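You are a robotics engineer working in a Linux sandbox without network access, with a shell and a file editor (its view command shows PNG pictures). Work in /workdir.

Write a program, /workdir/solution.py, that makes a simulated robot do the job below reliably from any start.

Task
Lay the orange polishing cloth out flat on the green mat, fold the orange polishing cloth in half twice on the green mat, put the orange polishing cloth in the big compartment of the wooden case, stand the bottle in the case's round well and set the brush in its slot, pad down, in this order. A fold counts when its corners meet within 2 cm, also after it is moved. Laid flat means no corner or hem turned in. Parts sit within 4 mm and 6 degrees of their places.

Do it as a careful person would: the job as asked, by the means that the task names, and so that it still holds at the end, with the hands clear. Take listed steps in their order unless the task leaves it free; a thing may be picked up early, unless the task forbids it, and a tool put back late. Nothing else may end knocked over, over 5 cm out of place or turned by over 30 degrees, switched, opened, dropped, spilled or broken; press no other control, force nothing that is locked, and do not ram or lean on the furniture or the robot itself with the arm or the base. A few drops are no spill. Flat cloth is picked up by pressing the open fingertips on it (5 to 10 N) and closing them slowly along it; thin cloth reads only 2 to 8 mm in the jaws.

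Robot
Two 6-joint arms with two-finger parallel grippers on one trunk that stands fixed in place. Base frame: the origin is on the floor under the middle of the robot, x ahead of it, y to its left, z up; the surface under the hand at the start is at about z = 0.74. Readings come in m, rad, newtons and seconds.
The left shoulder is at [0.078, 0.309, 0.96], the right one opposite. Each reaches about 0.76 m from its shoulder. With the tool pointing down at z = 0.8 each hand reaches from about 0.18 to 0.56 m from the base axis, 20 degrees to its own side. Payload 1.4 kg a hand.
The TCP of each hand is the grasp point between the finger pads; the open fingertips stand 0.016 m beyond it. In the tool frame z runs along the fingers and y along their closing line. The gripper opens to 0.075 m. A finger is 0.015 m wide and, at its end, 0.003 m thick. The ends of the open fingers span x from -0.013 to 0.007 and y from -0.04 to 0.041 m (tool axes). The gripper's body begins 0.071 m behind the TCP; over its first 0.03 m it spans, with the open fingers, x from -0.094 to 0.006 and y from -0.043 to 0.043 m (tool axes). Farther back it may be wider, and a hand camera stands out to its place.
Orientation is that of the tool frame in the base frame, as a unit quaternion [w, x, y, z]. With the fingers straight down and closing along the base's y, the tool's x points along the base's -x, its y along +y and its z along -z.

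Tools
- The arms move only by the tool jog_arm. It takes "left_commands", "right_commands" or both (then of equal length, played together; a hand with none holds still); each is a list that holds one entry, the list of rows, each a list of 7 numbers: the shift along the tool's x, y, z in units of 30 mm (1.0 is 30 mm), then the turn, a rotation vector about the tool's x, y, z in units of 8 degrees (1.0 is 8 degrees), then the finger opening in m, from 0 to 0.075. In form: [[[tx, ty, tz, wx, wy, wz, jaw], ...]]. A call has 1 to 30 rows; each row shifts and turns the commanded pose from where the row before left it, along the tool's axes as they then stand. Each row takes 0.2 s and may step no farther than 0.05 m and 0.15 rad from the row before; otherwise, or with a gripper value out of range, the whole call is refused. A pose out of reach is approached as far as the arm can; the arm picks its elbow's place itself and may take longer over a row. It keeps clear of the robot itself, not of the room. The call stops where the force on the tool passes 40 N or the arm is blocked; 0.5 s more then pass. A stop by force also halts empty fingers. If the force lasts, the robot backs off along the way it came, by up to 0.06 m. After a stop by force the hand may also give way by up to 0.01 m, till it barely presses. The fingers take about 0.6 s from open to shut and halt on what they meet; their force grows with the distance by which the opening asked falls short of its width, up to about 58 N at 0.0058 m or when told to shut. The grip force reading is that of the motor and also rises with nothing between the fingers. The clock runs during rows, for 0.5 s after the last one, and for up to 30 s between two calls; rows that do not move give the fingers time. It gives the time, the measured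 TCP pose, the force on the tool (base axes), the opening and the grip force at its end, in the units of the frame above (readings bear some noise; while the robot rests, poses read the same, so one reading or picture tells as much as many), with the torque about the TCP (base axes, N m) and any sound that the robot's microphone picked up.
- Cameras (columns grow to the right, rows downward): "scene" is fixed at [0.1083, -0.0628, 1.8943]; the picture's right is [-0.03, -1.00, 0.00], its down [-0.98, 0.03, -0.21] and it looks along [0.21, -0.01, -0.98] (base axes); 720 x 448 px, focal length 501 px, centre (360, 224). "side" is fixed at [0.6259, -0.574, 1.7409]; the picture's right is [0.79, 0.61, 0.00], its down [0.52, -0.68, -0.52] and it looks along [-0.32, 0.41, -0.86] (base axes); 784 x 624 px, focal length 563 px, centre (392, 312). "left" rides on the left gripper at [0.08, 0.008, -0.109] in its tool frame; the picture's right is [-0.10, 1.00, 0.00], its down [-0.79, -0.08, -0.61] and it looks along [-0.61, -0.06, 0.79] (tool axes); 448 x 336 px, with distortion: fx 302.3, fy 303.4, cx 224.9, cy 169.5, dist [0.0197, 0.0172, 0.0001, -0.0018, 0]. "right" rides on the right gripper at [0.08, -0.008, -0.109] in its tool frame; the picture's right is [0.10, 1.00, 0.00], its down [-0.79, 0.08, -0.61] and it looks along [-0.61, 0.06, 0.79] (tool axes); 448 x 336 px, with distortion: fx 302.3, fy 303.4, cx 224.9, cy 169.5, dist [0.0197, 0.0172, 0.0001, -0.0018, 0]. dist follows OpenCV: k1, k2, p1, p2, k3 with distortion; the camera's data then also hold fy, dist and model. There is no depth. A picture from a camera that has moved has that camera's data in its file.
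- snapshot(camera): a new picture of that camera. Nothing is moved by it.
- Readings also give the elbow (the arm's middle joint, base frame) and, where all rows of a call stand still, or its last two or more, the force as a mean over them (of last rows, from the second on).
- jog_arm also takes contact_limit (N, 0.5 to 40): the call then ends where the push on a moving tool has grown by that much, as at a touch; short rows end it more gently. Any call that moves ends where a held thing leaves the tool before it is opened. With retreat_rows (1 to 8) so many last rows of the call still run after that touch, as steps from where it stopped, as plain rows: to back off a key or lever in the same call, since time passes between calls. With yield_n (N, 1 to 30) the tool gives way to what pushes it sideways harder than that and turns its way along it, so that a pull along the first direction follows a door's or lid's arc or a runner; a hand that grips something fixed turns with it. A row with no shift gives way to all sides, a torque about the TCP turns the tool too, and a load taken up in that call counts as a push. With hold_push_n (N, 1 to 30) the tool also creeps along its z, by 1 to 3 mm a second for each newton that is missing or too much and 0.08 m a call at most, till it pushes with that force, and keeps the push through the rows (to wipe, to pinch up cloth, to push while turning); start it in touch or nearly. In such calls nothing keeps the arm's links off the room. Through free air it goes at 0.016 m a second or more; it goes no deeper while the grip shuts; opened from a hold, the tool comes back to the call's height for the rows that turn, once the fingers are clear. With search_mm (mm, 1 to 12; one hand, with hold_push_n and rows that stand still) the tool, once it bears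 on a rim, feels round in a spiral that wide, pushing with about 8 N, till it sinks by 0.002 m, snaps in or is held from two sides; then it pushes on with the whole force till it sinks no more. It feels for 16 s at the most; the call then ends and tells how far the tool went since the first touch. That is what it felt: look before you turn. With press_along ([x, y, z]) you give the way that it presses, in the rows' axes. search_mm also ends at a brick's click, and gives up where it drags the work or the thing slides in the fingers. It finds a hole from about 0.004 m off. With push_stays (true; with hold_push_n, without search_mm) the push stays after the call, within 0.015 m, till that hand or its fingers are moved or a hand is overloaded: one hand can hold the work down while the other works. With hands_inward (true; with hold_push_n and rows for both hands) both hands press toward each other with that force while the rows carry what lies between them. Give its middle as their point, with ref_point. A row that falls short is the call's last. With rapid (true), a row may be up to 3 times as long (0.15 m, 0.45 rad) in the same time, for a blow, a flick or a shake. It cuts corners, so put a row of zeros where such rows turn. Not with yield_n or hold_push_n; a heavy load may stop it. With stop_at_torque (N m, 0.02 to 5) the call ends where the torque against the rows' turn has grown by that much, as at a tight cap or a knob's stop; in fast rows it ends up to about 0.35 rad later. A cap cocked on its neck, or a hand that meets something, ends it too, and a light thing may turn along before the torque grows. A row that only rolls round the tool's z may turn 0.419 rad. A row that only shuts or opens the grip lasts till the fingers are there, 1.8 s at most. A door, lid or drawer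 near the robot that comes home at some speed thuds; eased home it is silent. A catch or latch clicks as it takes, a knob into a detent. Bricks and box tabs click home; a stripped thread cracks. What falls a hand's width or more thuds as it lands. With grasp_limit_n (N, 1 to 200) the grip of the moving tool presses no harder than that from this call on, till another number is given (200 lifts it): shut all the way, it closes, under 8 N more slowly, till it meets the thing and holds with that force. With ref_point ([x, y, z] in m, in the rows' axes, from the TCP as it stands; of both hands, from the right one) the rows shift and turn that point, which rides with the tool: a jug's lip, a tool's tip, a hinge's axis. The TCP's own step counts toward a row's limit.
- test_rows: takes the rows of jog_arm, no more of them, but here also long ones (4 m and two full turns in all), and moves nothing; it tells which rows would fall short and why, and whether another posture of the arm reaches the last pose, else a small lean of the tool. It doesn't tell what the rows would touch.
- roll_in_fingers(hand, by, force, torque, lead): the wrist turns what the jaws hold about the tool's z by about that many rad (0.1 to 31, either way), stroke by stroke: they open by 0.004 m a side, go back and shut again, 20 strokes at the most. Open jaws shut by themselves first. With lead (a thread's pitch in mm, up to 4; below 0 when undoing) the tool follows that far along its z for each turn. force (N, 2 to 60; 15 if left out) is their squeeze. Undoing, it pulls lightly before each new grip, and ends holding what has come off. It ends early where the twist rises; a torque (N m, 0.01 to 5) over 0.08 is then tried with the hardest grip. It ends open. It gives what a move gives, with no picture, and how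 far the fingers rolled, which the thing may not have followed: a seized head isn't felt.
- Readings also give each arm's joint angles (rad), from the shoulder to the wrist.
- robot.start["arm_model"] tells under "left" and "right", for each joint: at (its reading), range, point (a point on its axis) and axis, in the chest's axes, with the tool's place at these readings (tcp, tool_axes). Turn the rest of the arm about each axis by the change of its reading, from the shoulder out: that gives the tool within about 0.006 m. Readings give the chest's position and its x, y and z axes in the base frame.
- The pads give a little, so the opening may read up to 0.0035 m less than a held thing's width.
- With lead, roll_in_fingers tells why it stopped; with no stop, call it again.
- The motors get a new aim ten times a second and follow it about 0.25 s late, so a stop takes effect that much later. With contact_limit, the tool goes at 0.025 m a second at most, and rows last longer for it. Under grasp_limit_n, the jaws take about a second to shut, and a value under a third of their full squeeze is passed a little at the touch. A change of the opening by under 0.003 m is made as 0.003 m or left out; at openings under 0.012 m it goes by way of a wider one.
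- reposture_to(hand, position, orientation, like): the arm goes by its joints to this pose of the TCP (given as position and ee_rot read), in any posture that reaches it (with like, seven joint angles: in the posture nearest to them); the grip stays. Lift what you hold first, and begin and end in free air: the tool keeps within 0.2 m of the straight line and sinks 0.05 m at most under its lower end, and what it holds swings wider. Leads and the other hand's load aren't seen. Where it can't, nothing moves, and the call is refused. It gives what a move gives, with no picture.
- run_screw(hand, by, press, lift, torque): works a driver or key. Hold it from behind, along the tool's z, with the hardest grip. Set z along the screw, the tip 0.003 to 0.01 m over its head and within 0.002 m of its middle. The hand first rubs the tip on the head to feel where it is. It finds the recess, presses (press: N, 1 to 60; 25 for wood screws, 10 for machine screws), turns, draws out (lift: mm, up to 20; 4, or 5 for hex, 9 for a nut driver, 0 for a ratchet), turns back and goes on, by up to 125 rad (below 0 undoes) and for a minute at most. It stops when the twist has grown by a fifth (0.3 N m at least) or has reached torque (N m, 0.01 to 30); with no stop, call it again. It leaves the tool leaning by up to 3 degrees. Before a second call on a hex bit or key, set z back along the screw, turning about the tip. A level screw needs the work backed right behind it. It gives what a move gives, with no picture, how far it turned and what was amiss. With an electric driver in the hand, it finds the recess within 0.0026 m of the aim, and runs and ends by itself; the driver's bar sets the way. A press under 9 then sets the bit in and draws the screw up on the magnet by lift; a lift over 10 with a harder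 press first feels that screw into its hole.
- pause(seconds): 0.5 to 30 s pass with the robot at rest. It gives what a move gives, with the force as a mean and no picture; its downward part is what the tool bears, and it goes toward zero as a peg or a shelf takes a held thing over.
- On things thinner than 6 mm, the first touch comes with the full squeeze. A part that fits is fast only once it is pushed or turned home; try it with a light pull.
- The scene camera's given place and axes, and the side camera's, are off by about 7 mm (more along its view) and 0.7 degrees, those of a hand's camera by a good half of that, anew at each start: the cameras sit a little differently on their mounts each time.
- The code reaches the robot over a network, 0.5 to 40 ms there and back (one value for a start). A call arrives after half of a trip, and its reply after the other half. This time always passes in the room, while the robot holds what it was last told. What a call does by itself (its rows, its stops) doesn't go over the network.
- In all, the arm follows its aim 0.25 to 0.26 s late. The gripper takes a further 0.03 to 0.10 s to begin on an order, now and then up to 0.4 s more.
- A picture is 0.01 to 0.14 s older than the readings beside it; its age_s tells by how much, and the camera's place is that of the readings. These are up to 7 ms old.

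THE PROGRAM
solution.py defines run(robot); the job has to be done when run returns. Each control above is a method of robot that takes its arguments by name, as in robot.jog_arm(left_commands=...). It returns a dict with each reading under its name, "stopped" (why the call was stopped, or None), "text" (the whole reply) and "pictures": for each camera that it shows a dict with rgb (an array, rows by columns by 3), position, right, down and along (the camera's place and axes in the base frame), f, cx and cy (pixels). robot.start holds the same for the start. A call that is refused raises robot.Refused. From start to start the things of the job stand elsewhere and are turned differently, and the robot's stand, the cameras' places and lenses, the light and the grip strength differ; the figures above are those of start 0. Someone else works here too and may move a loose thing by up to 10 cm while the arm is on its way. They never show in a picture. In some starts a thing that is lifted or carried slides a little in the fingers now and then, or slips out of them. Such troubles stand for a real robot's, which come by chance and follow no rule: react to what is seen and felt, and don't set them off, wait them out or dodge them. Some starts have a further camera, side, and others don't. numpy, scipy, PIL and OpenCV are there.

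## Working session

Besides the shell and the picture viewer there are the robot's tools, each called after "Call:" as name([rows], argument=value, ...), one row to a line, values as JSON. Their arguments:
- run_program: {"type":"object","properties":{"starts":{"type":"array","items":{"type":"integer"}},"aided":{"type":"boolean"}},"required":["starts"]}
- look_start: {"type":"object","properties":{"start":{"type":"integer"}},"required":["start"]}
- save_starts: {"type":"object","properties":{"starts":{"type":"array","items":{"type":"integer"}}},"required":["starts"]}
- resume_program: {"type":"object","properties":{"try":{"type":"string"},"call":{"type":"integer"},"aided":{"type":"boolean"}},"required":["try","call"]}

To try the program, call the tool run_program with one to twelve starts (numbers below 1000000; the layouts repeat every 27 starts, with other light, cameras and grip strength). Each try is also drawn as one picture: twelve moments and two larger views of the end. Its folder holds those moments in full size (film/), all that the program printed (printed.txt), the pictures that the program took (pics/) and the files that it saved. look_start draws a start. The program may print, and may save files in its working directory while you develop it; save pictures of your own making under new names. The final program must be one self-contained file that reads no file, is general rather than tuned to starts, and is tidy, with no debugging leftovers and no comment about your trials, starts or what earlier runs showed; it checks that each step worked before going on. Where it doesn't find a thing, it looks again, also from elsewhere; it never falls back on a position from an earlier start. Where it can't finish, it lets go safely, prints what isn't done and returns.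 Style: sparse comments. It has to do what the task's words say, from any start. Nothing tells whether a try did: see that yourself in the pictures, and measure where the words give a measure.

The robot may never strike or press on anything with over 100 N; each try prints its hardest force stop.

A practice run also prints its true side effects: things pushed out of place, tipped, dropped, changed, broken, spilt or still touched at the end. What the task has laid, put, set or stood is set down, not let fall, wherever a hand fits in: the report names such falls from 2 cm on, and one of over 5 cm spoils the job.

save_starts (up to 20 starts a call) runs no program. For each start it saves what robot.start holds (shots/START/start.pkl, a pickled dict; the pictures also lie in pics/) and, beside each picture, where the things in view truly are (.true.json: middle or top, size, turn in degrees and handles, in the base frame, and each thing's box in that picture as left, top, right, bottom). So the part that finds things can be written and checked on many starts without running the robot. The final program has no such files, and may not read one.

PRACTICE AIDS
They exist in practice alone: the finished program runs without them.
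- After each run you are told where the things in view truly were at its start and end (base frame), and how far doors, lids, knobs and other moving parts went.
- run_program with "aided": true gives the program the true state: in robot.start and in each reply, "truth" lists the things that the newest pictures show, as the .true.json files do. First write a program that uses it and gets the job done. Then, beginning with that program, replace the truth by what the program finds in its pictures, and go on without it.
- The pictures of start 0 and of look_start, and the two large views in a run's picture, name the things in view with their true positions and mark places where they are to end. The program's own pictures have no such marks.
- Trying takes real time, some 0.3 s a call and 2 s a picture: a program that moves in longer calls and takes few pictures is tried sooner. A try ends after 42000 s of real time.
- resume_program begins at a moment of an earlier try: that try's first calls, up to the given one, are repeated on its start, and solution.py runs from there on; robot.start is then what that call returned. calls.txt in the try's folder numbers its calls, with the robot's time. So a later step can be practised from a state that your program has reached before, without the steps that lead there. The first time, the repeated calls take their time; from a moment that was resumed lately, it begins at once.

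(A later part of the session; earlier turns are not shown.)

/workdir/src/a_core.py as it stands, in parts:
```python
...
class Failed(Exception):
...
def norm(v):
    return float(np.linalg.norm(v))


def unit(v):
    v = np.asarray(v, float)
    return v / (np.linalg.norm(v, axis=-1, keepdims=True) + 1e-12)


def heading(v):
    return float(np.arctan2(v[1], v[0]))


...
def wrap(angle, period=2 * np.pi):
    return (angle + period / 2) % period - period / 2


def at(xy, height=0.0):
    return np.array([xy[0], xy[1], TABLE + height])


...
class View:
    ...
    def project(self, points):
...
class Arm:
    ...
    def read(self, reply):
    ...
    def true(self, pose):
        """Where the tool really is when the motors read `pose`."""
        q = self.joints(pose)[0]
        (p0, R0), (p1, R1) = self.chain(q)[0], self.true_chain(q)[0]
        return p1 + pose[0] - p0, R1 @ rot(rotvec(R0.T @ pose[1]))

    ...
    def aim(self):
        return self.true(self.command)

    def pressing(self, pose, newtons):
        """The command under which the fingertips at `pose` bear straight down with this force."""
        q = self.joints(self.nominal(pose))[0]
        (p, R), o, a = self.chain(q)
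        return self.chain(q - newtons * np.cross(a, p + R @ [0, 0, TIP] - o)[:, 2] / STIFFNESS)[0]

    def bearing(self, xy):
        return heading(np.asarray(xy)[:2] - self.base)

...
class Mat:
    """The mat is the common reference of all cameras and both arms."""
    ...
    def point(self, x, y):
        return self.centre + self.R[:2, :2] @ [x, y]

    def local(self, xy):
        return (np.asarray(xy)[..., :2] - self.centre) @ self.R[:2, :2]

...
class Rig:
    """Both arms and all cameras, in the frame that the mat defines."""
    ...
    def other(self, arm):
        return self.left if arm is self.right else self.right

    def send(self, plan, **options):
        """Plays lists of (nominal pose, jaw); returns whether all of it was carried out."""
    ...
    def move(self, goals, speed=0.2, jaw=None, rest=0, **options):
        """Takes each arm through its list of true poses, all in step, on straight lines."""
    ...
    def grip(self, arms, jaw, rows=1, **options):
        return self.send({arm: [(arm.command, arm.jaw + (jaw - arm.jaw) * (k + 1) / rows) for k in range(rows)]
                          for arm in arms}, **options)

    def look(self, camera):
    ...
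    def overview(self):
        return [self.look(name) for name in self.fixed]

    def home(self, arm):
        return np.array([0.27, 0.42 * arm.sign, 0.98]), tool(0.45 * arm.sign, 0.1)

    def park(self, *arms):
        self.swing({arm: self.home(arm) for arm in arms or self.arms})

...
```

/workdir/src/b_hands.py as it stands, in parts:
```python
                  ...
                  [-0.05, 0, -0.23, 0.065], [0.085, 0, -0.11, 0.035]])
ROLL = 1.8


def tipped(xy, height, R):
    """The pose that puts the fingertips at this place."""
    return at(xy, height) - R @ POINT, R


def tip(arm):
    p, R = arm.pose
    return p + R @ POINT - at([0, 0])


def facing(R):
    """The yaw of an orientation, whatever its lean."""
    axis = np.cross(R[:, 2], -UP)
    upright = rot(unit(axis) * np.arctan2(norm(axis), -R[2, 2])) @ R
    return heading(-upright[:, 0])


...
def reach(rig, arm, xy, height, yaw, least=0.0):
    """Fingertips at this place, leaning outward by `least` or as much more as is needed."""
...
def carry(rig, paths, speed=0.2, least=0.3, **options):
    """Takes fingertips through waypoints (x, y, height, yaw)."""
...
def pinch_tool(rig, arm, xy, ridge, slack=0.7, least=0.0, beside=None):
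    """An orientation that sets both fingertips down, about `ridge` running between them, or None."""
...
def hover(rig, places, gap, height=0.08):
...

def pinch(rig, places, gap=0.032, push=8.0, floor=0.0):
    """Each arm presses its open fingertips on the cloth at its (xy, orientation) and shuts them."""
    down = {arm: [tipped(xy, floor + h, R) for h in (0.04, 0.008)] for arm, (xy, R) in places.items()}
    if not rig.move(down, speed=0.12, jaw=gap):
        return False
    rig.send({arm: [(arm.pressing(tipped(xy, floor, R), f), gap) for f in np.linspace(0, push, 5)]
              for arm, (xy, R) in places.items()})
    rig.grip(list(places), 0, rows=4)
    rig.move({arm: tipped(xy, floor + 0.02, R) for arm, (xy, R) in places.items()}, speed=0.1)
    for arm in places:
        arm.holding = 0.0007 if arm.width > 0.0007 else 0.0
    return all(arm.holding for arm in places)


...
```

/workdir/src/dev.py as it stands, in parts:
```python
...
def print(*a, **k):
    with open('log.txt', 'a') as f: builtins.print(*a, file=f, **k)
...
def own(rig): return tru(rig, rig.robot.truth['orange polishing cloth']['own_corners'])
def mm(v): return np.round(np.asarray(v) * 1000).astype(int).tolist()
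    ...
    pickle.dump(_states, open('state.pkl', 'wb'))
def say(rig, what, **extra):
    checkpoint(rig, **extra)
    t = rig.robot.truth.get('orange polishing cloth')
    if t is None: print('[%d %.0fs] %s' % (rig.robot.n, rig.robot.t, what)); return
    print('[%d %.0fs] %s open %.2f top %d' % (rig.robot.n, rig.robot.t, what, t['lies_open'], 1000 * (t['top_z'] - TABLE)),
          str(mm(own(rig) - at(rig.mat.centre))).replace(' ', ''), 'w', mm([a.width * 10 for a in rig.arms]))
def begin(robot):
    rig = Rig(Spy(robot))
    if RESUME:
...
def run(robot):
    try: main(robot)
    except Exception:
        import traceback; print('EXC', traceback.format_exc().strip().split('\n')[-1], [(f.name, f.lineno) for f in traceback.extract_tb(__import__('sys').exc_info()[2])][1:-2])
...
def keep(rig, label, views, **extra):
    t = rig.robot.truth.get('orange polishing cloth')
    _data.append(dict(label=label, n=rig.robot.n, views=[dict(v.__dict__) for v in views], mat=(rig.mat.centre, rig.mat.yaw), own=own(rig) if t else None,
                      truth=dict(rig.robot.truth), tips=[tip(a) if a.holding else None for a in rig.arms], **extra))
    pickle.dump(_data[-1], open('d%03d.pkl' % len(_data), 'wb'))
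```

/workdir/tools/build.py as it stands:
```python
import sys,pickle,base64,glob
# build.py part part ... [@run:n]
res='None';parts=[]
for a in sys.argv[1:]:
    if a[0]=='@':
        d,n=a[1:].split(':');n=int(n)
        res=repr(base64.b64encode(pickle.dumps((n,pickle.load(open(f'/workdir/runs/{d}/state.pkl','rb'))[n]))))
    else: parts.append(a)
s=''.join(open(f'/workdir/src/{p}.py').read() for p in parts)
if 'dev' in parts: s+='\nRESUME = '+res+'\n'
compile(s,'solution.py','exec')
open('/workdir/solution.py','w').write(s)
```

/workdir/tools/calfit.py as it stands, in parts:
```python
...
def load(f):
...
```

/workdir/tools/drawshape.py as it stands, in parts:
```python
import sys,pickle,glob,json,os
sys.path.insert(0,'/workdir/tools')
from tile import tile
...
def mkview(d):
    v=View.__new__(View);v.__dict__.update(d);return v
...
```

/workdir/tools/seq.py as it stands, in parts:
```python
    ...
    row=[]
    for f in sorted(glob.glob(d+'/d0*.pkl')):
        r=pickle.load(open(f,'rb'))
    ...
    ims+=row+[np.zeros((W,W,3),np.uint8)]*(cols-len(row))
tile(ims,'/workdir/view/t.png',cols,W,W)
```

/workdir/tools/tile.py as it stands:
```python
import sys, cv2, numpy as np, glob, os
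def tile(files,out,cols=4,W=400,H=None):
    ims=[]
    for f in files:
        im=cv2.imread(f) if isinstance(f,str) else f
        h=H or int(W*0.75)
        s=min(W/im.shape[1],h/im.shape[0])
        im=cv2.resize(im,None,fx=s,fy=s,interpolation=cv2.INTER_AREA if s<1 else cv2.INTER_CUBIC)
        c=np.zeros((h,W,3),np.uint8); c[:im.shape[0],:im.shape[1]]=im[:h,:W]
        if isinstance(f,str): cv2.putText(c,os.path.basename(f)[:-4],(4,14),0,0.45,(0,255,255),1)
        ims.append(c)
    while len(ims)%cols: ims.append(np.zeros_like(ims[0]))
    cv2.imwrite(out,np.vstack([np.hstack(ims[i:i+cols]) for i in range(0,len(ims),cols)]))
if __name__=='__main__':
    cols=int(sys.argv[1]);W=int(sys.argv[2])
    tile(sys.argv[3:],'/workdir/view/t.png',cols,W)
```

View /workdir/runs/018_start1/film.png

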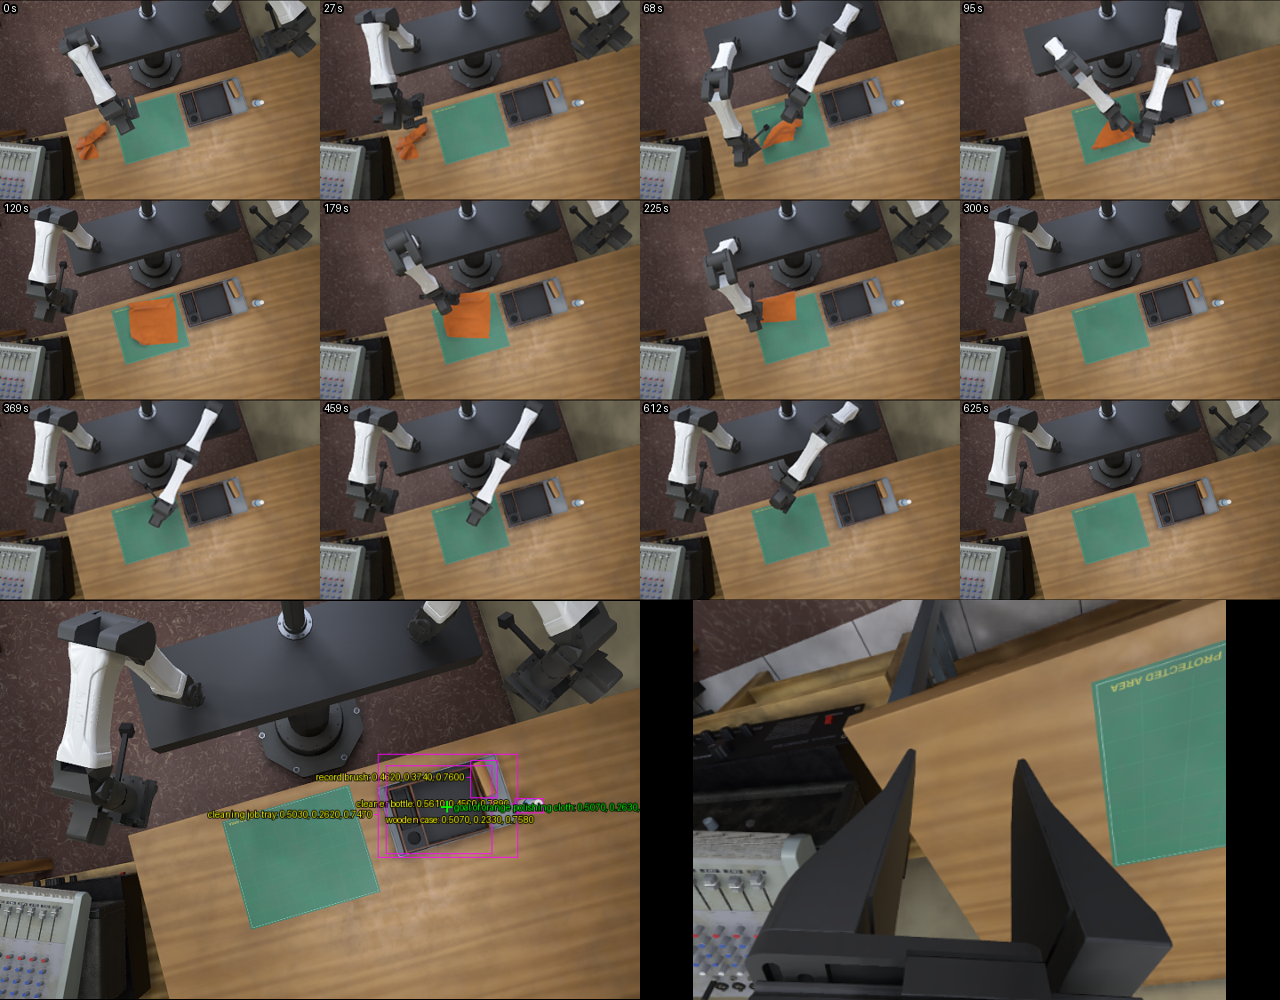

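```bash
cd /workdir && cat > tools/raw.py <<'EOF'
import sys,glob,pickle,os,numpy as np,cv2
# raw.py run labels(comma) cols W [first last] : hand pictures, cropped round the fingers
d,labs,cols,W=sys.argv[1],sys.argv[2].split(','),int(sys.argv[3]),int(sys.argv[4])
ims=[]
for f in sorted(glob.glob(d+'/d0*.pkl')+glob.glob(d+'/d1*.pkl')):
    r=pickle.load(open(f,'rb'))
    if r['label'] in labs:
        im=r['views'][0]['rgb']
        if os.environ.get('CROP','1')=='1' and im.shape[0]==336: im=im[40:250,105:345]
        im=cv2.resize(im,(W,int(W*im.shape[0]/im.shape[1])),interpolation=cv2.INTER_CUBIC)[...,::-1].copy()
        cv2.putText(im,'%s %d'%(r['label'],r['n']),(3,12),0,0.4,(255,255,255),1)
        ims.append(im)
if len(sys.argv)>5: ims=ims[int(sys.argv[5]):int(sys.argv[6])]
while len(ims)%cols: ims.append(np.zeros_like(ims[0]))
cv2.imwrite('/workdir/view/t.png',np.vstack([np.hstack(ims[i:i+cols]) for i in range(0,len(ims),cols)]))
EOF
python3 tools/raw.py runs/018_start1 close,press 6 240 0 12
```

```text
(no output)
```

View /workdir/view/t.png

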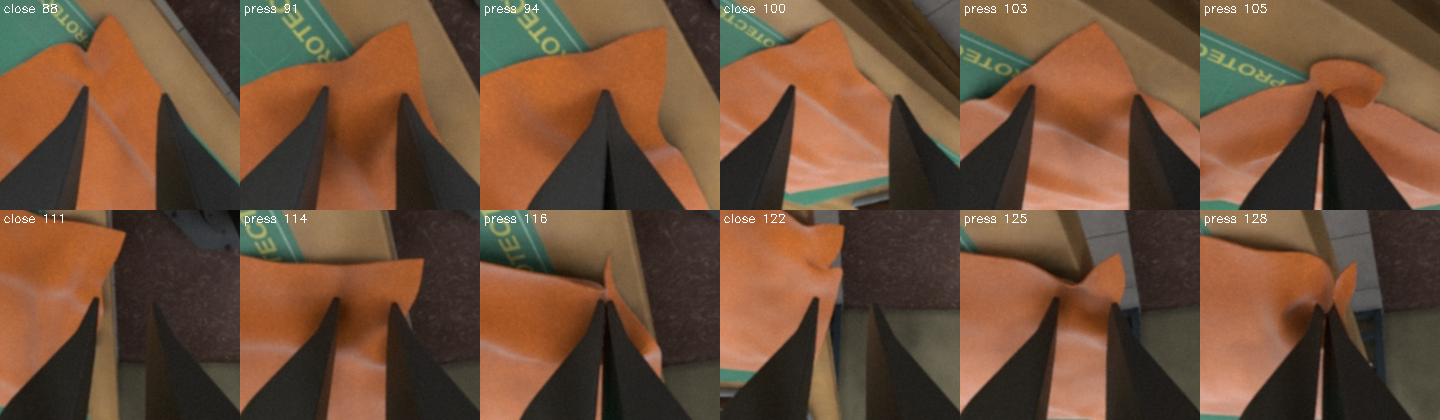

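```bash
cd /workdir && python3 - <<'EOF'
s=open('src/b_hands.py').read()
old=s[s.index('def pinch(rig, places'):]
new='''def pinch(rig, places, gap=GAP, push=6.0, floor=0.0):
    """Each arm presses its open fingertips on the cloth at its (xy, orientation) and shuts them."""
    down = {arm: [tipped(xy, floor + h, R) for h in (0.04, 0.008)] for arm, (xy, R) in places.items()}
    if not rig.move(down, speed=0.12, jaw=gap):
        return False
    rig.send({arm: [(arm.pressing(tipped(xy, floor, R), f), gap) for f in np.linspace(0, push, 4)]
              for arm, (xy, R) in places.items()})
    rig.grip(list(places), 0)
    rig.move({arm: tipped(xy, floor + 0.02, R) for arm, (xy, R) in places.items()}, speed=0.1)
    for arm in places:
        arm.holding = 0.0007 if arm.width > 0.0007 else 0.0
    return all(arm.holding for arm in places)


def let_go(rig, arms, gap=GAP):
    for arm in arms:
        arm.holding = 0.0
    rig.grip(arms, gap)
    carry(rig, {arm: [[*tip(arm)[:2], tip(arm)[2] + 0.07, facing(arm.aim[1])]] for arm in arms}, speed=0.15)


def iron(rig, places, gap=GAP + 0.004, push=2.5):
    """Undoes a pinch: the fingertips bear lightly on the cloth and spread it as they open."""
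    rig.move({arm: tipped(xy, 0.006, R) for arm, (xy, R) in places.items()}, speed=0.1)
    rig.send({arm: [(arm.pressing(tipped(xy, 0, R), push), 0)] * 2 for arm, (xy, R) in places.items()})
    for arm in places:
        arm.holding = 0.0
    rig.grip(list(places), gap)
    rig.move({arm: [tipped(xy, h, R) for h in (0.01, 0.06)] for arm, (xy, R) in places.items()}, speed=0.12)
'''
s=s.replace(old,new).replace("ROLL = 1.8\n","ROLL = 1.8\nGAP = 0.046\n")
open('src/b_hands.py','w').write(s)
s=open('src/dev.py').read()
s=s.replace("def say(rig, what, **extra):\n","def say(rig, what, look=False, **extra):\n    if look: keep(rig, what, rig.overview()[::-1])\n")
s=s.replace("'w', mm([a.width * 10 for a in rig.arms]))\n","'w', mm([a.width * 10 for a in rig.arms]))\n    if t['top_z'] < 0.7: raise Failed('fell')\n")
open('src/dev.py','w').write(s)
EOF
cat > src/exp10.py <<'EOF'
def near_pinch(rig, e=0.012):
    P = own(rig)[:, :2]
    i, j = sorted(np.argsort(P[:, 0])[:2], key=lambda i: -P[i, 1])
    u = unit(P[i] - P[j]); n = np.array([u[1], -u[0]])
    places = {}
    for arm, k in ((rig.left, i), (rig.right, j)):
        spot = P[k] - arm.sign * u * e + n * (0.007 + GAP / 2)
        R = pinch_tool(rig, arm, spot, heading(u), 0.3, least=0.15, beside=rig.home(rig.other(arm)))
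        places[arm] = spot, R
        print('  tool', arm.side, round(facing(R), 2), round(np.arccos(-R[2, 2]), 2))
    hover(rig, places, GAP)
    ok = pinch(rig, places)
    for arm in rig.arms: arm.body = wrap(facing(places[arm][1]) - heading(u))
    say(rig, 'pinched', True)
    if not ok: raise Failed('pinch')
    return norm(places[rig.left][0] - places[rig.right][0])

def edge_path(rig, span, path, speed=0.15, least=0.2, middle=None, **kw):
    mat = rig.mat
    middle = np.clip(-mat.centre[1], -0.03, 0.03) if middle is None else middle
    carry(rig, {arm: [[*mat.point(x, middle + arm.sign * span / 2), h, np.pi / 2 + arm.body] for x, h in path] for arm in rig.arms}, speed=speed, least=least, **kw)
    return {arm: mat.point(path[-1][0], middle + arm.sign * span / 2) for arm in rig.arms}

def main(robot):
    rig = begin(robot)
    rig.look('scene')
    span = near_pinch(rig)
    edge_path(rig, span, [(-0.02, 0.2), (0.18, 0.23)], rest=3)
    say(rig, 'hang', True)
    edge_path(rig, span, [(0.08, 0.175)])
    say(rig, 'touch', True)
    end = edge_path(rig, span, [(-0.095, 0.02)])
    say(rig, 'laid', True)
    iron(rig, {arm: (end[arm], pinch_tool(rig, arm, end[arm], np.pi / 2, 0.3, least=0.15)) for arm in rig.arms})
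    rig.park()
    say(rig, 'free', True)
EOF
python3 tools/build.py a_core b_hands c_see d_spread dev exp10 @017_start1:85
cat > tools/side.py <<'EOF'
import sys,glob,pickle,os,numpy as np,cv2
sys.path.insert(0,'/workdir/tools')
from drawshape import mkview, Mat, at
# side.py cols W run [run..] : kept overview pictures, cropped round the mat
cols,W=int(sys.argv[1]),int(sys.argv[2]);ims=[];V=int(os.environ.get('V',0));H=float(os.environ.get('H',0.25))
labs=os.environ.get('L');labs=labs and labs.split(',')
for d in sys.argv[3:]:
    for f in sorted(glob.glob(d+'/d[0-9]*.pkl')):
        r=pickle.load(open(f,'rb'))
        if labs and r['label'].split()[0] not in labs: continue
        v=mkview(r['views'][min(V,len(r['views'])-1)])
        if v.rgb.shape[0]==336 and not labs: continue
        c=at(r['mat'][0]+[0,float(os.environ.get('Y',0))],0.04);u=v.project(c[None])[0];h=H*v.K[0,0]/np.linalg.norm(c-v.pos)
        M=np.array([[W/2/h,0,W/2-u[0]*W/2/h],[0,W/2/h,W/2-u[1]*W/2/h]])
        im=cv2.warpAffine(v.rgb,M,(W,W),flags=cv2.INTER_CUBIC)[...,::-1].copy()
        cv2.putText(im,'%s %s %d'%(d.rstrip('/').split('start')[-1],r['label'],r['n']),(3,12),0,0.42,(255,255,255),1)
        ims.append(im)
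if os.environ.get('S'): a,b=os.environ['S'].split(':');ims=ims[int(a):int(b)]
cols=min(cols,len(ims))
while len(ims)%cols: ims.append(np.zeros_like(ims[0]))
cv2.imwrite('/workdir/view/t.png',np.vstack([np.hstack(ims[i:i+cols]) for i in range(0,len(ims),cols)]))
EOF
cat tools/drawshape.py | head -30
```

```text
import sys,pickle,glob,json,os
sys.path.insert(0,'/workdir/tools')
from tile import tile
src=''.join(open(f'/workdir/src/{p}.py').read() for p in os.environ.get('PARTS','a_core b_hands c_see').split())
exec(compile(src,'all','exec'))
def mkview(d):
    v=View.__new__(View);v.__dict__.update(d);return v
def draw(sh,view,own=None,text='',W=300,n=4,half=None):
    g=sh.grid
    im=np.ascontiguousarray(view.sample(view.rgb,g.points())[::-1,::-1,::-1].astype(np.uint8))
    N=len(im)-1
    px=lambda p:tuple(int(round(16*x)) for x in (N-g.cell(p))[::-1])
    if sh.area>=0.001:
        for p,s in zip(sh.ring[::2],sh.sure[::2]): cv2.circle(im,px(p),0,(255,255,255) if s else (255,0,0),-1,8,4)
    if own is not None:
        for p in own: cv2.circle(im,px(p),40,(0,0,0) if p[2]<0.745 else (255,0,255),-1,8,4)
    for c in sh.corners[:n]:
        for u in c.sides: cv2.line(im,px(c.xy),px(c.xy+u*0.02),(0,255,255),1,8,4)
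        cv2.putText(im,'%.1f'%c.cost,tuple(x//16 for x in px(c.xy-c.inward*0.015)),0,0.42,(255,255,0),1)
    if half and sh.area>=0.001:
        h=int(half/g.step);u,v=[int(np.clip(x//16,h,N-h)) for x in px(sh.centre)];im=im[v-h:v+h,u-h:u+h]
    im=cv2.resize(im,(W,W),interpolation=cv2.INTER_AREA if len(im)>W else cv2.INTER_CUBIC)
    cv2.putText(im,text,(3,12),0,0.42,(0,255,255),1)
    return im
if __name__=='__main__':
    ims=[]
    for s in range(24):
        d=pickle.load(open(f'/workdir/shots/{s}/start.pkl','rb'))
        t={x['name']:x for x in json.load(open(f'/workdir/shots/{s}/pics/000_scene.true.json'))['things']}
        m=Mat(t['green mat']['top'][:2],0.0);vs=[View(d['pictures'][c]) for c in ('scene','side')]
```

Call:
resume_program(try="runs/017_start1", call=85, aided=true)

```text
start 1: the program ran to its end; ended at 146 s after 24 calls; force stops 0; side effects: none; picture: runs/019_start1/film.png
truly, at the start (base frame, m): orange polishing cloth middle [0.497, -0.466, 0.757], its own corners [[0.425, -0.378, 0.741], [0.483, -0.442, 0.741], [0.597, -0.46, 0.741], [0.466, -0.53, 0.741]], 27% lying open; green mat top [0.525, -0.155, 0.74], turned -90.0 degrees; big compartment of the wooden case top [0.485, 0.198, 0.75], turned -90.0 degrees; cleaner bottle middle [0.554, 0.421, 0.789], turned 162.0 degrees; record brush middle [0.449, 0.332, 0.76], turned -81.0 degrees; cleaning job tray middle [0.485, 0.21, 0.747], turned -90.0 degrees; wooden case middle [0.485, 0.168, 0.758], turned -90.0 degrees
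truly, at the end (base frame, m): orange polishing cloth middle [0.506, -0.145, 0.744], its own corners [[0.395, -0.004, 0.741], [0.642, -0.04, 0.741], [0.601, -0.291, 0.741], [0.4, -0.24, 0.741]], 84% lying open; green mat top [0.525, -0.155, 0.74], turned -90.0 degrees; big compartment of the wooden case top [0.485, 0.198, 0.75], turned -90.0 degrees; cleaner bottle middle [0.554, 0.421, 0.789], turned 162.0 degrees; record brush middle [0.449, 0.332, 0.76], turned -81.0 degrees; cleaning job tray middle [0.485, 0.21, 0.747], turned -90.0 degrees; wooden case middle [0.485, 0.168, 0.758], turned -90.0 degrees
```

```bash
cd /workdir && cat runs/019_start1/log.txt | cut -c1-170; python3 tools/side.py 5 300 runs/019_start1
```

```text
  tool left -1.7 0.15
  tool right 1.44 0.15
[93 129s] pinched open 0.78 top 33 [[-104,172,4],[99,107,1],[13,-79,1],[-138,-77,1]] w [20, 23]
[96 134s] hang open 0.16 top 244 [[188,148,213],[199,140,39],[128,-89,63],[179,-89,212]] w [20, 23]
[99 135s] touch open 0.21 top 189 [[87,153,153],[154,125,1],[75,-111,1],[79,-94,156]] w [20, 23]
[102 138s] laid open 0.77 top 37 [[-93,159,5],[116,120,1],[72,-131,1],[-94,-93,2]] w [20, 20]
[109 146s] free open 0.84 top 29 [[-129,152,1],[118,114,1],[75,-136,1],[-126,-84,1]] w [495, 503]
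```

View /workdir/view/t.png

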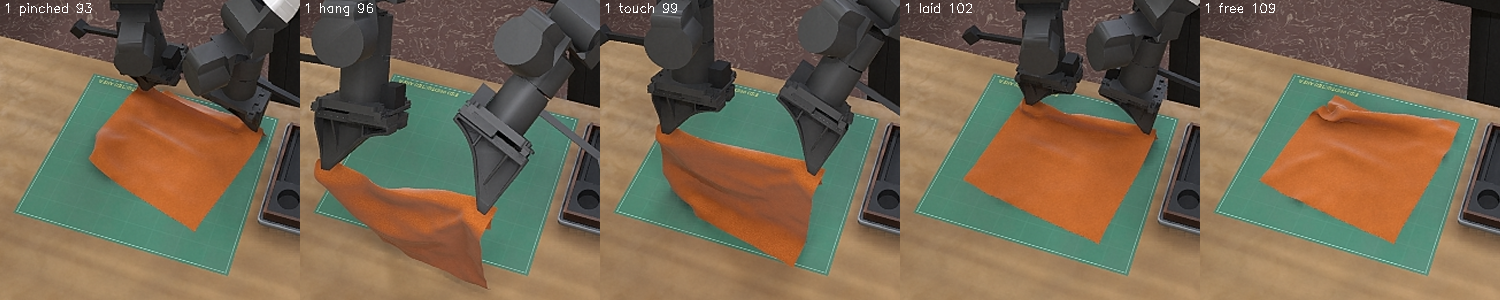

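```bash
cd /workdir && cat >> src/b_hands.py <<'EOF'


def stroke(rig, strokes, push=3.0):
    """Each arm sets its shut fingertips on the cloth and drags it from one point to another."""
    tools = {}
    for arm, (start, end) in strokes.items():
        far = max(start, end, key=lambda xy: norm(xy - arm.base))
        yaw = arm.bearing(far)
        if norm(far - arm.base) > 0.59:
            yaw += 1.5 * arm.sign
        tools[arm] = reach(rig, arm, far, 0, yaw, 0.15)[1]
    hover(rig, {arm: (strokes[arm][0], R) for arm, R in tools.items()}, 0, 0.06)
    rig.move({arm: [tipped(strokes[arm][0], h, R) for h in (0.035, 0.006)] for arm, R in tools.items()}, speed=0.12)
    count = 1 + int(max(norm(end - start) for start, end in strokes.values()) / 0.01)
    shares = np.r_[0, 0, np.arange(1, count + 1) / count, 1]
    rig.send({arm: [(arm.pressing(tipped(start + (end - start) * t, 0, tools[arm]), push), 0) for t in shares]
              for arm, (start, end) in strokes.items()})
    rig.move({arm: [tipped(strokes[arm][1], h, R) for h in (0.01, 0.05)] for arm, R in tools.items()}, speed=0.12)
EOF
cat > src/exp11.py <<'EOF'
def by_place(rig):
    P = own(rig)[:, :2]; L = rig.mat.local(P) - rig.mat.local(P).mean(0)
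    return {(sx, sy): P[np.argmax(L @ [sx, sy])] for sx in (-1, 1) for sy in (-1, 1)}
def main(robot):
    rig = begin(robot); mat = rig.mat
    rig.look('scene')
    for k in (1, -1, 1, -1):
        C = by_place(rig)
        strokes = {}
        for arm, key in ((rig.left, (-k, 1)), (rig.right, (k, -1))):
            goal = mat.point(key[0] * 0.127 - 0.005, key[1] * 0.127 + 0.02)
            inset = -np.array(key) * 0.015
            strokes[arm] = C[key] + inset, goal + inset
        stroke(rig, strokes)
        rig.park()
        say(rig, 'stroke', True)
EOF
python3 tools/build.py a_core b_hands c_see d_spread dev exp11 @019_start1:109
```

```text
(no output)
```

Call:
resume_program(try="runs/019_start1", call=109, aided=true)

```text
start 1: the program ran to its end; ended at 195 s after 29 calls; force stops 0; side effects: none; picture: runs/020_start1/film.png
truly, at the start (base frame, m): orange polishing cloth middle [0.497, -0.466, 0.757], its own corners [[0.425, -0.378, 0.741], [0.483, -0.442, 0.741], [0.597, -0.46, 0.741], [0.466, -0.53, 0.741]], 27% lying open; green mat top [0.525, -0.155, 0.74], turned -90.0 degrees; big compartment of the wooden case top [0.485, 0.198, 0.75], turned -90.0 degrees; cleaner bottle middle [0.554, 0.421, 0.789], turned 162.0 degrees; record brush middle [0.449, 0.332, 0.76], turned -81.0 degrees; cleaning job tray middle [0.485, 0.21, 0.747], turned -90.0 degrees; wooden case middle [0.485, 0.168, 0.758], turned -90.0 degrees
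truly, at the end (base frame, m): orange polishing cloth middle [0.519, -0.137, 0.741], its own corners [[0.394, -0.005, 0.741], [0.645, -0.013, 0.741], [0.646, -0.264, 0.742], [0.395, -0.259, 0.741]], 96% lying open; green mat top [0.525, -0.155, 0.74], turned -90.0 degrees; big compartment of the wooden case top [0.485, 0.198, 0.75], turned -90.0 degrees; cleaner bottle middle [0.554, 0.421, 0.789], turned 162.0 degrees; record brush middle [0.449, 0.332, 0.76], turned -81.0 degrees; cleaning job tray middle [0.485, 0.21, 0.747], turned -90.0 degrees; wooden case middle [0.485, 0.168, 0.758], turned -90.0 degrees
```

```bash
cd /workdir; cat runs/020_start1/log.txt | cut -c1-170; H=0.2 python3 tools/side.py 5 300 runs/020_start1
```

```text
[117 159s] stroke open 0.91 top 23 [[-131,149,1],[120,141,1],[119,-110,1],[-127,-84,1]] w [0, 0]
[124 171s] stroke open 0.96 top 8 [[-130,150,1],[122,140,1],[119,-110,1],[-129,-102,1]] w [0, 0]
[131 183s] stroke open 0.96 top 8 [[-130,151,1],[122,140,1],[120,-110,1],[-129,-102,1]] w [0, 0]
[138 195s] stroke open 0.96 top 7 [[-130,151,1],[121,141,1],[120,-110,2],[-131,-103,1]] w [0, 0]
```

View /workdir/view/t.png

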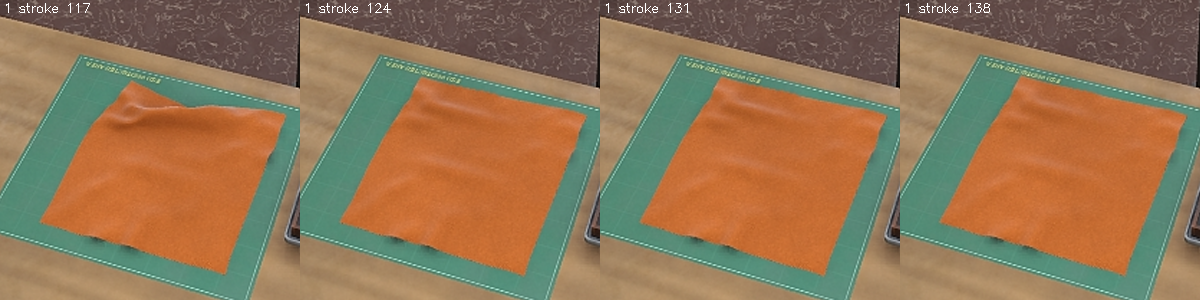

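```bash
cd /workdir && python3 - <<'EOF'
s=open('src/exp10.py').read()
s=s[:s.index('def main')]
s+='''
def by_place(rig):
    P = own(rig)[:, :2]; L = rig.mat.local(P) - rig.mat.local(P).mean(0)
    return {(sx, sy): P[np.argmax(L @ [sx, sy])] for sx in (-1, 1) for sy in (-1, 1)}
'''
open('src/x_util.py','w').write(s)
EOF
cat > src/exp12.py <<'EOF'
def main(robot):
    rig = begin(robot); mat = rig.mat
    rig.look('scene')
    span = near_pinch(rig)
    C = by_place(rig)
    x1 = mat.local((C[1, 1] + C[1, -1]) / 2)
    x0 = mat.local((tip(rig.left) + tip(rig.right)) / 2)
    end = x1[0] - 0.045
    kw = dict(middle=x1[1], least=0.2, speed=0.12)
    edge_path(rig, span, [(x0[0] + 0.02, 0.05), ((x0[0] + end) / 2, 0.085)], **kw)
    say(rig, 'peak', True)
    edge_path(rig, span, [(end - 0.02, 0.05), (end, 0.012)], **kw)
    say(rig, 'down', True)
    for a in rig.arms: a.holding = 0
    rig.grip(rig.arms, 0.02)
    say(rig, 'open', True)
    edge_path(rig, span, [(end + 0.05, 0.014)], **kw)
    say(rig, 'swept', True)
    edge_path(rig, span, [(end + 0.05, 0.08)], **kw)
    rig.park()
    say(rig, 'free', True)
EOF
python3 tools/build.py a_core b_hands c_see d_spread dev x_util exp12 @020_start1:138
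```

```text
(no output)
```

Call:
resume_program(try="runs/020_start1", call=138, aided=true)

```text
start 1: the program ran to its end; ended at 215 s after 24 calls; force stops 0; side effects: none; picture: runs/021_start1/film.png
truly, at the start (base frame, m): orange polishing cloth middle [0.497, -0.466, 0.757], its own corners [[0.425, -0.378, 0.741], [0.483, -0.442, 0.741], [0.597, -0.46, 0.741], [0.466, -0.53, 0.741]], 27% lying open; green mat top [0.525, -0.155, 0.74], turned -90.0 degrees; big compartment of the wooden case top [0.485, 0.198, 0.75], turned -90.0 degrees; cleaner bottle middle [0.554, 0.421, 0.789], turned 162.0 degrees; record brush middle [0.449, 0.332, 0.76], turned -81.0 degrees; cleaning job tray middle [0.485, 0.21, 0.747], turned -90.0 degrees; wooden case middle [0.485, 0.168, 0.758], turned -90.0 degrees
truly, at the end (base frame, m): orange polishing cloth middle [0.572, -0.166, 0.744], its own corners [[0.586, -0.035, 0.745], [0.621, -0.041, 0.741], [0.616, -0.297, 0.741], [0.601, -0.286, 0.757]], 44% lying open; green mat top [0.525, -0.155, 0.74], turned -90.0 degrees; big compartment of the wooden case top [0.485, 0.198, 0.75], turned -90.0 degrees; cleaner bottle middle [0.554, 0.421, 0.789], turned 162.0 degrees; record brush middle [0.449, 0.332, 0.76], turned -81.0 degrees; cleaning job tray middle [0.485, 0.21, 0.747], turned -90.0 degrees; wooden case middle [0.485, 0.168, 0.758], turned -90.0 degrees
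```

```bash
cd /workdir; cat runs/021_start1/log.txt | cut -c1-170; H=0.2 python3 tools/side.py 3 400 runs/021_start1
```

```text
  tool left -1.57 0.15
  tool right 1.57 0.15
[146 204s] pinched open 0.82 top 35 [[-113,152,1],[106,123,1],[68,-130,1],[-110,-102,3]] w [20, 20]
[149 206s] peak open 0.53 top 101 [[-38,122,60],[90,114,1],[89,-142,1],[-32,-130,70]] w [20, 20]
[152 208s] down open 0.42 top 32 [[29,115,2],[89,114,1],[90,-143,1],[32,-129,3]] w [20, 20]
[155 208s] open open 0.42 top 33 [[32,116,4],[89,114,1],[90,-143,1],[30,-129,5]] w [199, 199]
[158 210s] swept open 0.44 top 18 [[63,120,3],[97,113,1],[90,-143,1],[75,-131,17]] w [199, 199]
[162 215s] free open 0.44 top 18 [[62,120,5],[97,113,1],[90,-143,1],[75,-131,17]] w [199, 199]
```

View /workdir/view/t.png

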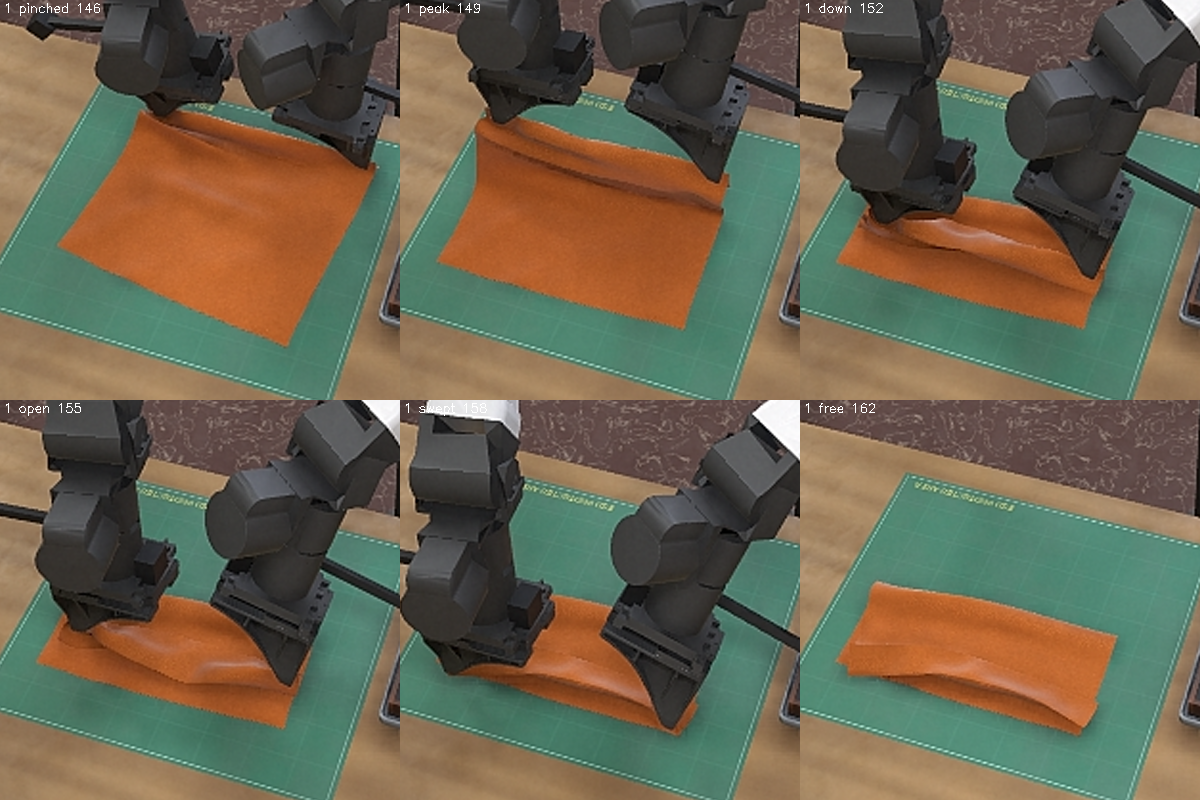

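```bash
cd /workdir && cat > src/exp13.py <<'EOF'
def main(robot):
    rig = begin(robot); mat = rig.mat
    rig.look('scene')
    P = own(rig)[:, :2]
    stroke(rig, {rig.left: (P[0] + [0.008, -0.012], P[0] + [0.053, -0.012]), rig.right: (P[3] + [0.006, 0.012], P[3] + [0.046, 0.012])})
    rig.park(); say(rig, 'unroll', True)
    P = own(rig)[:, :2]
    stroke(rig, {rig.left: (P[0] + [-0.1, -0.012], P[0] + [-0.125, -0.012]), rig.right: (P[3] + [-0.1, 0.012], P[3] + [-0.125, 0.012])})
    rig.park(); say(rig, 'back', True)
    P = own(rig)[:, :2]
    arm = rig.right
    spot = P[3] + [-0.055, 0.033]
    R = pinch_tool(rig, arm, spot, 0, 0.1)
    hover(rig, {arm: (spot, R)}, GAP)
    ok = pinch(rig, {arm: (spot, R)}, push=8)
    say(rig, 'pinched', True)
    carry(rig, {arm: [[*(spot + [0, 0.04]), 0.08, 0]]}, speed=0.12)
    say(rig, 'lifted', True)
    carry(rig, {arm: [[*(spot + [0, 0.1]), 0.07, 0], [*(spot + [0, 0.18]), 0.015, 0]]}, speed=0.12)
    say(rig, 'down', True)
    let_go(rig, [arm])
    rig.park(); say(rig, 'free', True)
EOF
python3 tools/build.py a_core b_hands c_see d_spread dev x_util exp13 @021_start1:162
```

```text
(no output)
```

Call:
resume_program(try="runs/021_start1", call=162, aided=true)

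```text
start 1: the program ran to its end; ended at 259 s after 33 calls; force stops 0; side effects: none; picture: runs/022_start1/film.png
truly, at the start (base frame, m): orange polishing cloth middle [0.497, -0.466, 0.757], its own corners [[0.425, -0.378, 0.741], [0.483, -0.442, 0.741], [0.597, -0.46, 0.741], [0.466, -0.53, 0.741]], 27% lying open; green mat top [0.525, -0.155, 0.74], turned -90.0 degrees; big compartment of the wooden case top [0.485, 0.198, 0.75], turned -90.0 degrees; cleaner bottle middle [0.554, 0.421, 0.789], turned 162.0 degrees; record brush middle [0.449, 0.332, 0.76], turned -81.0 degrees; cleaning job tray middle [0.485, 0.21, 0.747], turned -90.0 degrees; wooden case middle [0.485, 0.168, 0.758], turned -90.0 degrees
truly, at the end (base frame, m): orange polishing cloth middle [0.604, -0.11, 0.747], its own corners [[0.625, -0.048, 0.751], [0.657, -0.053, 0.741], [0.588, -0.195, 0.741], [0.63, -0.103, 0.756]], 23% lying open; green mat top [0.525, -0.155, 0.74], turned -90.0 degrees; big compartment of the wooden case top [0.485, 0.198, 0.75], turned -90.0 degrees; cleaner bottle middle [0.554, 0.421, 0.789], turned 162.0 degrees; record brush middle [0.449, 0.332, 0.76], turned -81.0 degrees; cleaning job tray middle [0.485, 0.21, 0.747], turned -90.0 degrees; wooden case middle [0.485, 0.168, 0.758], turned -90.0 degrees
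```

```bash
cd /workdir; cat runs/022_start1/log.txt | cut -c1-170; H=0.18 python3 tools/side.py 3 360 runs/022_start1
```

```text
[170 228s] unroll open 0.43 top 23 [[104,114,4],[138,104,1],[126,-143,1],[110,-134,4]] w [0, 0]
[177 241s] back open 0.44 top 23 [[104,114,4],[138,104,1],[126,-143,1],[110,-134,4]] w [0, 0]
[184 250s] pinched open 0.43 top 30 [[94,105,2],[128,99,1],[119,-156,1],[93,-142,21]] w [0, 16]
[187 251s] lifted open 0.36 top 89 [[94,104,2],[128,99,1],[77,-144,1],[77,-97,76]] w [0, 16]
[190 253s] down open 0.23 top 34 [[102,106,13],[133,102,1],[62,-35,3],[101,49,16]] w [0, 16]
[195 259s] free open 0.23 top 32 [[101,106,11],[133,101,1],[63,-40,1],[105,51,16]] w [0, 456]
```

View /workdir/view/t.png

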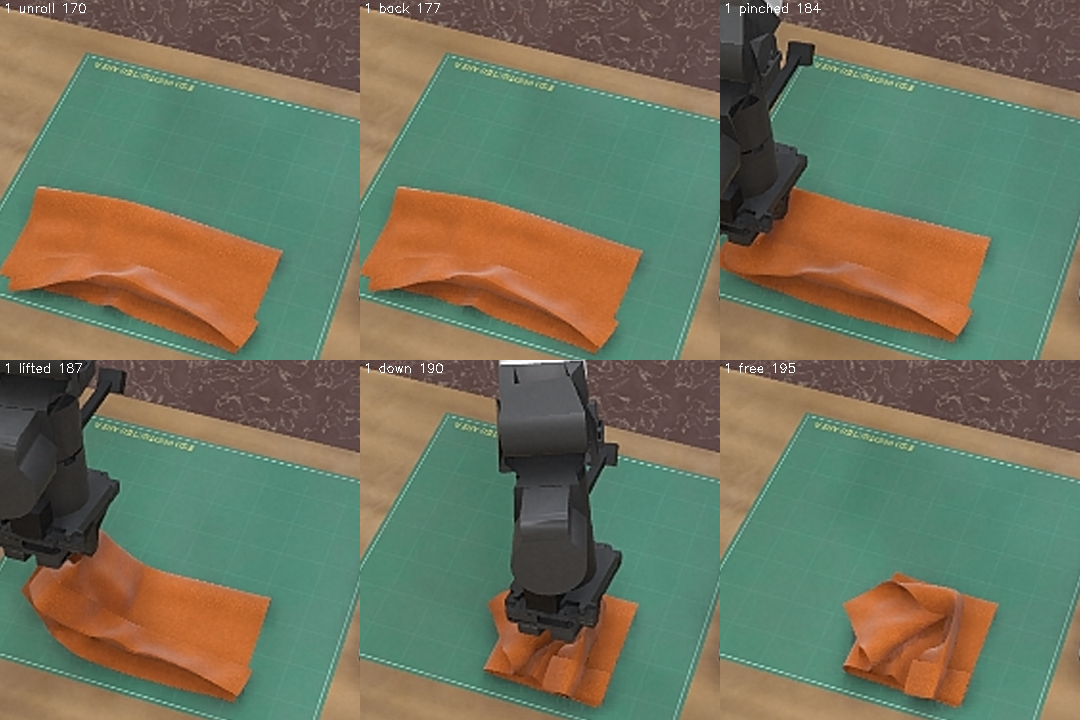

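```bash
cd /workdir && cat > tools/off.py <<'EOF'
import sys,pickle,glob,json,os
src=''.join(open(f'/workdir/src/{p}.py').read() for p in os.environ.get('PARTS','a_core b_hands c_see').split())
exec(compile(src,'all','exec'))
class R0: pass
def offrig(s):
    r=R0();r.start=pickle.load(open(f'/workdir/shots/{s}/start.pkl','rb'))
    rig=Rig(r);t={x['name']:x for x in json.load(open(f'/workdir/shots/{s}/pics/000_scene.true.json'))['things']}
    rig.truth=t;rig.mat=Mat(t['green mat']['top'][:2],0.0)
    rig.obstacles=[(rig.mat.point(-0.04, 0.365), np.array([0.0975, 0.1675]), 0.035)]
    for a in rig.arms: a.command=rig.home(a)
    return rig
EOF
cat > /tmp/t.py <<'EOF'
import sys;sys.path.insert(0,'/workdir/tools')
from off import *
seen={}
for s in range(27):
    rig=offrig(s);key=tuple(np.round(rig.mat.centre,3))
    if key in seen: seen[key].append(s);continue
    seen[key]=[s]
    out=[]
    mid=np.clip(-rig.mat.centre[1],-0.04,0.04)
    for arm in rig.arms:
        xy=rig.mat.point(-0.015,mid+arm.sign*0.113)
        R=pinch_tool(rig,arm,xy,np.pi/2,0.7)
        out.append(None if R is None else (round(facing(R),2),round(float(np.arccos(-R[2,2])),2)))
    print(s,key,out)
print(seen.values())
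EOF
python3 /tmp/t.py | sed 's/np.float64//g'
```

```text
0 ((0.475), (-0.155)) [(-1.57, 0.1), (1.57, 0.0)]
1 ((0.525), (-0.155)) [(-1.57, 0.35), (1.57, 0.0)]
2 ((0.525), (-0.005)) [(-1.57, 0.0), (1.57, 0.0)]
5 ((0.475), (0.045)) [(-1.57, 0.0), (1.57, 0.0)]
6 ((0.475), (-0.105)) [(-1.57, 0.0), (1.57, 0.0)]
8 ((0.425), (-0.055)) [(-1.57, 0.0), (1.57, 0.0)]
9 ((0.525), (-0.105)) [(-1.57, 0.15), (1.57, 0.0)]
12 ((0.475), (-0.005)) [(-1.57, 0.0), (1.57, 0.0)]
14 ((0.525), (-0.055)) [(-1.57, 0.0), (1.57, 0.0)]
15 ((0.475), (-0.055)) [(-1.57, 0.0), (1.57, 0.0)]
16 ((0.425), (-0.105)) [(-1.57, 0.0), (1.57, 0.0)]
20 ((0.425), (-0.005)) [(-1.57, 0.0), (1.57, 0.0)]
21 ((0.575), (-0.055)) [(-1.57, 0.4), (-1.45, 0.0)]
dict_values([[0, 4, 19], [1, 3, 7, 26], [2], [5], [6, 10, 11, 13, 25], [8], [9, 18, 23], [12], [14, 17, 22], [15, 24], [16], [20], [21]])
```

```bash
cd /workdir && python3 - <<'EOF'
s=open('src/b_hands.py').read()
s=s.replace("def pinch(rig, places, gap=GAP, push=6.0, floor=0.0):","def pinch(rig, places, gap=GAP, push=6.0, floor=0.0, rows=1):").replace("    rig.grip(list(places), 0)\n","    rig.grip(list(places), 0, rows)\n")
open('src/b_hands.py','w').write(s)
EOF
cat >> src/x_util.py <<'EOF'
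def mid_fold(rig, rows=8, gap=GAP, push=7):
    mat = rig.mat
    C = by_place(rig)
    ends = {arm: (C[1, arm.sign] + C[-1, arm.sign]) / 2 for arm in rig.arms}
    u = unit(ends[rig.left] - ends[rig.right])
    places = {}
    for arm in rig.arms:
        spot = ends[arm] - arm.sign * u * 0.014
        places[arm] = spot, pinch_tool(rig, arm, spot, heading(u), 0.3, least=0.15, beside=rig.home(rig.other(arm)))
        arm.body = wrap(facing(places[arm][1]) - heading(u))
    hover(rig, places, gap)
    ok = pinch(rig, places, gap, push, rows=rows)
    say(rig, 'pinched', True)
    if not ok: raise Failed('pinch')
    span = norm(places[rig.left][0] - places[rig.right][0])
    x, y = mat.local((ends[rig.left] + ends[rig.right]) / 2)
    kw = dict(middle=y, least=0.2, speed=0.1)
    edge_path(rig, span, [(x, 0.125), (0.06, 0.125)], rest=3, **kw)
    say(rig, 'hang', True)
    edge_path(rig, span, [(0.0, 0.075), (-0.07, 0.012)], **kw)
    say(rig, 'laid', True)
    for a in rig.arms: a.holding = 0
    rig.grip(rig.arms, 0.03, 3)
    say(rig, 'open', True)
    edge_path(rig, span, [(-0.09, 0.02), (-0.10, 0.07)], **kw)
    rig.park()
    say(rig, 'free', True)
EOF
cat > src/exp14.py <<'EOF'
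def main(robot):
    rig = begin(robot); mat = rig.mat
    rig.look('scene')
    mid_fold(rig)
EOF
python3 tools/build.py a_core b_hands c_see d_spread dev x_util exp14 @020_start1:138
```

```text
(no output)
```

Call:
resume_program(try="runs/020_start1", call=138, aided=true)

```text
start 1: the program ran to its end; ended at 225 s after 21 calls; force stops 0; side effects: none; picture: runs/023_start1/film.png
truly, at the start (base frame, m): orange polishing cloth middle [0.497, -0.466, 0.757], its own corners [[0.425, -0.378, 0.741], [0.483, -0.442, 0.741], [0.597, -0.46, 0.741], [0.466, -0.53, 0.741]], 27% lying open; green mat top [0.525, -0.155, 0.74], turned -90.0 degrees; big compartment of the wooden case top [0.485, 0.198, 0.75], turned -90.0 degrees; cleaner bottle middle [0.554, 0.421, 0.789], turned 162.0 degrees; record brush middle [0.449, 0.332, 0.76], turned -81.0 degrees; cleaning job tray middle [0.485, 0.21, 0.747], turned -90.0 degrees; wooden case middle [0.485, 0.168, 0.758], turned -90.0 degrees
truly, at the end (base frame, m): orange polishing cloth middle [0.505, -0.135, 0.743], its own corners [[0.56, -0.002, 0.741], [0.564, -0.038, 0.741], [0.565, -0.264, 0.741], [0.563, -0.258, 0.741]], 51% lying open; green mat top [0.525, -0.155, 0.74], turned -90.0 degrees; big compartment of the wooden case top [0.485, 0.198, 0.75], turned -90.0 degrees; cleaner bottle middle [0.554, 0.421, 0.789], turned 162.0 degrees; record brush middle [0.449, 0.332, 0.76], turned -81.0 degrees; cleaning job tray middle [0.485, 0.21, 0.747], turned -90.0 degrees; wooden case middle [0.485, 0.168, 0.758], turned -90.0 degrees
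```

```bash
cd /workdir; cat runs/023_start1/log.txt | cut -c1-170; H=0.18 python3 tools/side.py 5 300 runs/023_start1
```

```text
[146 211s] pinched open 0.84 top 29 [[-111,153,2],[90,145,1],[97,-111,1],[-114,-102,1]] w [20, 20]
[149 215s] hang open 0.17 top 142 [[60,153,15],[86,134,50],[59,-99,22],[55,-104,17]] w [20, 20]
[152 217s] laid open 0.49 top 30 [[36,153,1],[35,120,2],[39,-111,1],[37,-104,1]] w [20, 20]
[155 219s] open open 0.51 top 25 [[36,153,1],[40,117,1],[39,-109,1],[37,-103,1]] w [300, 296]
[159 224s] free open 0.51 top 25 [[36,153,1],[40,117,1],[39,-109,1],[37,-103,1]] w [300, 296]
```

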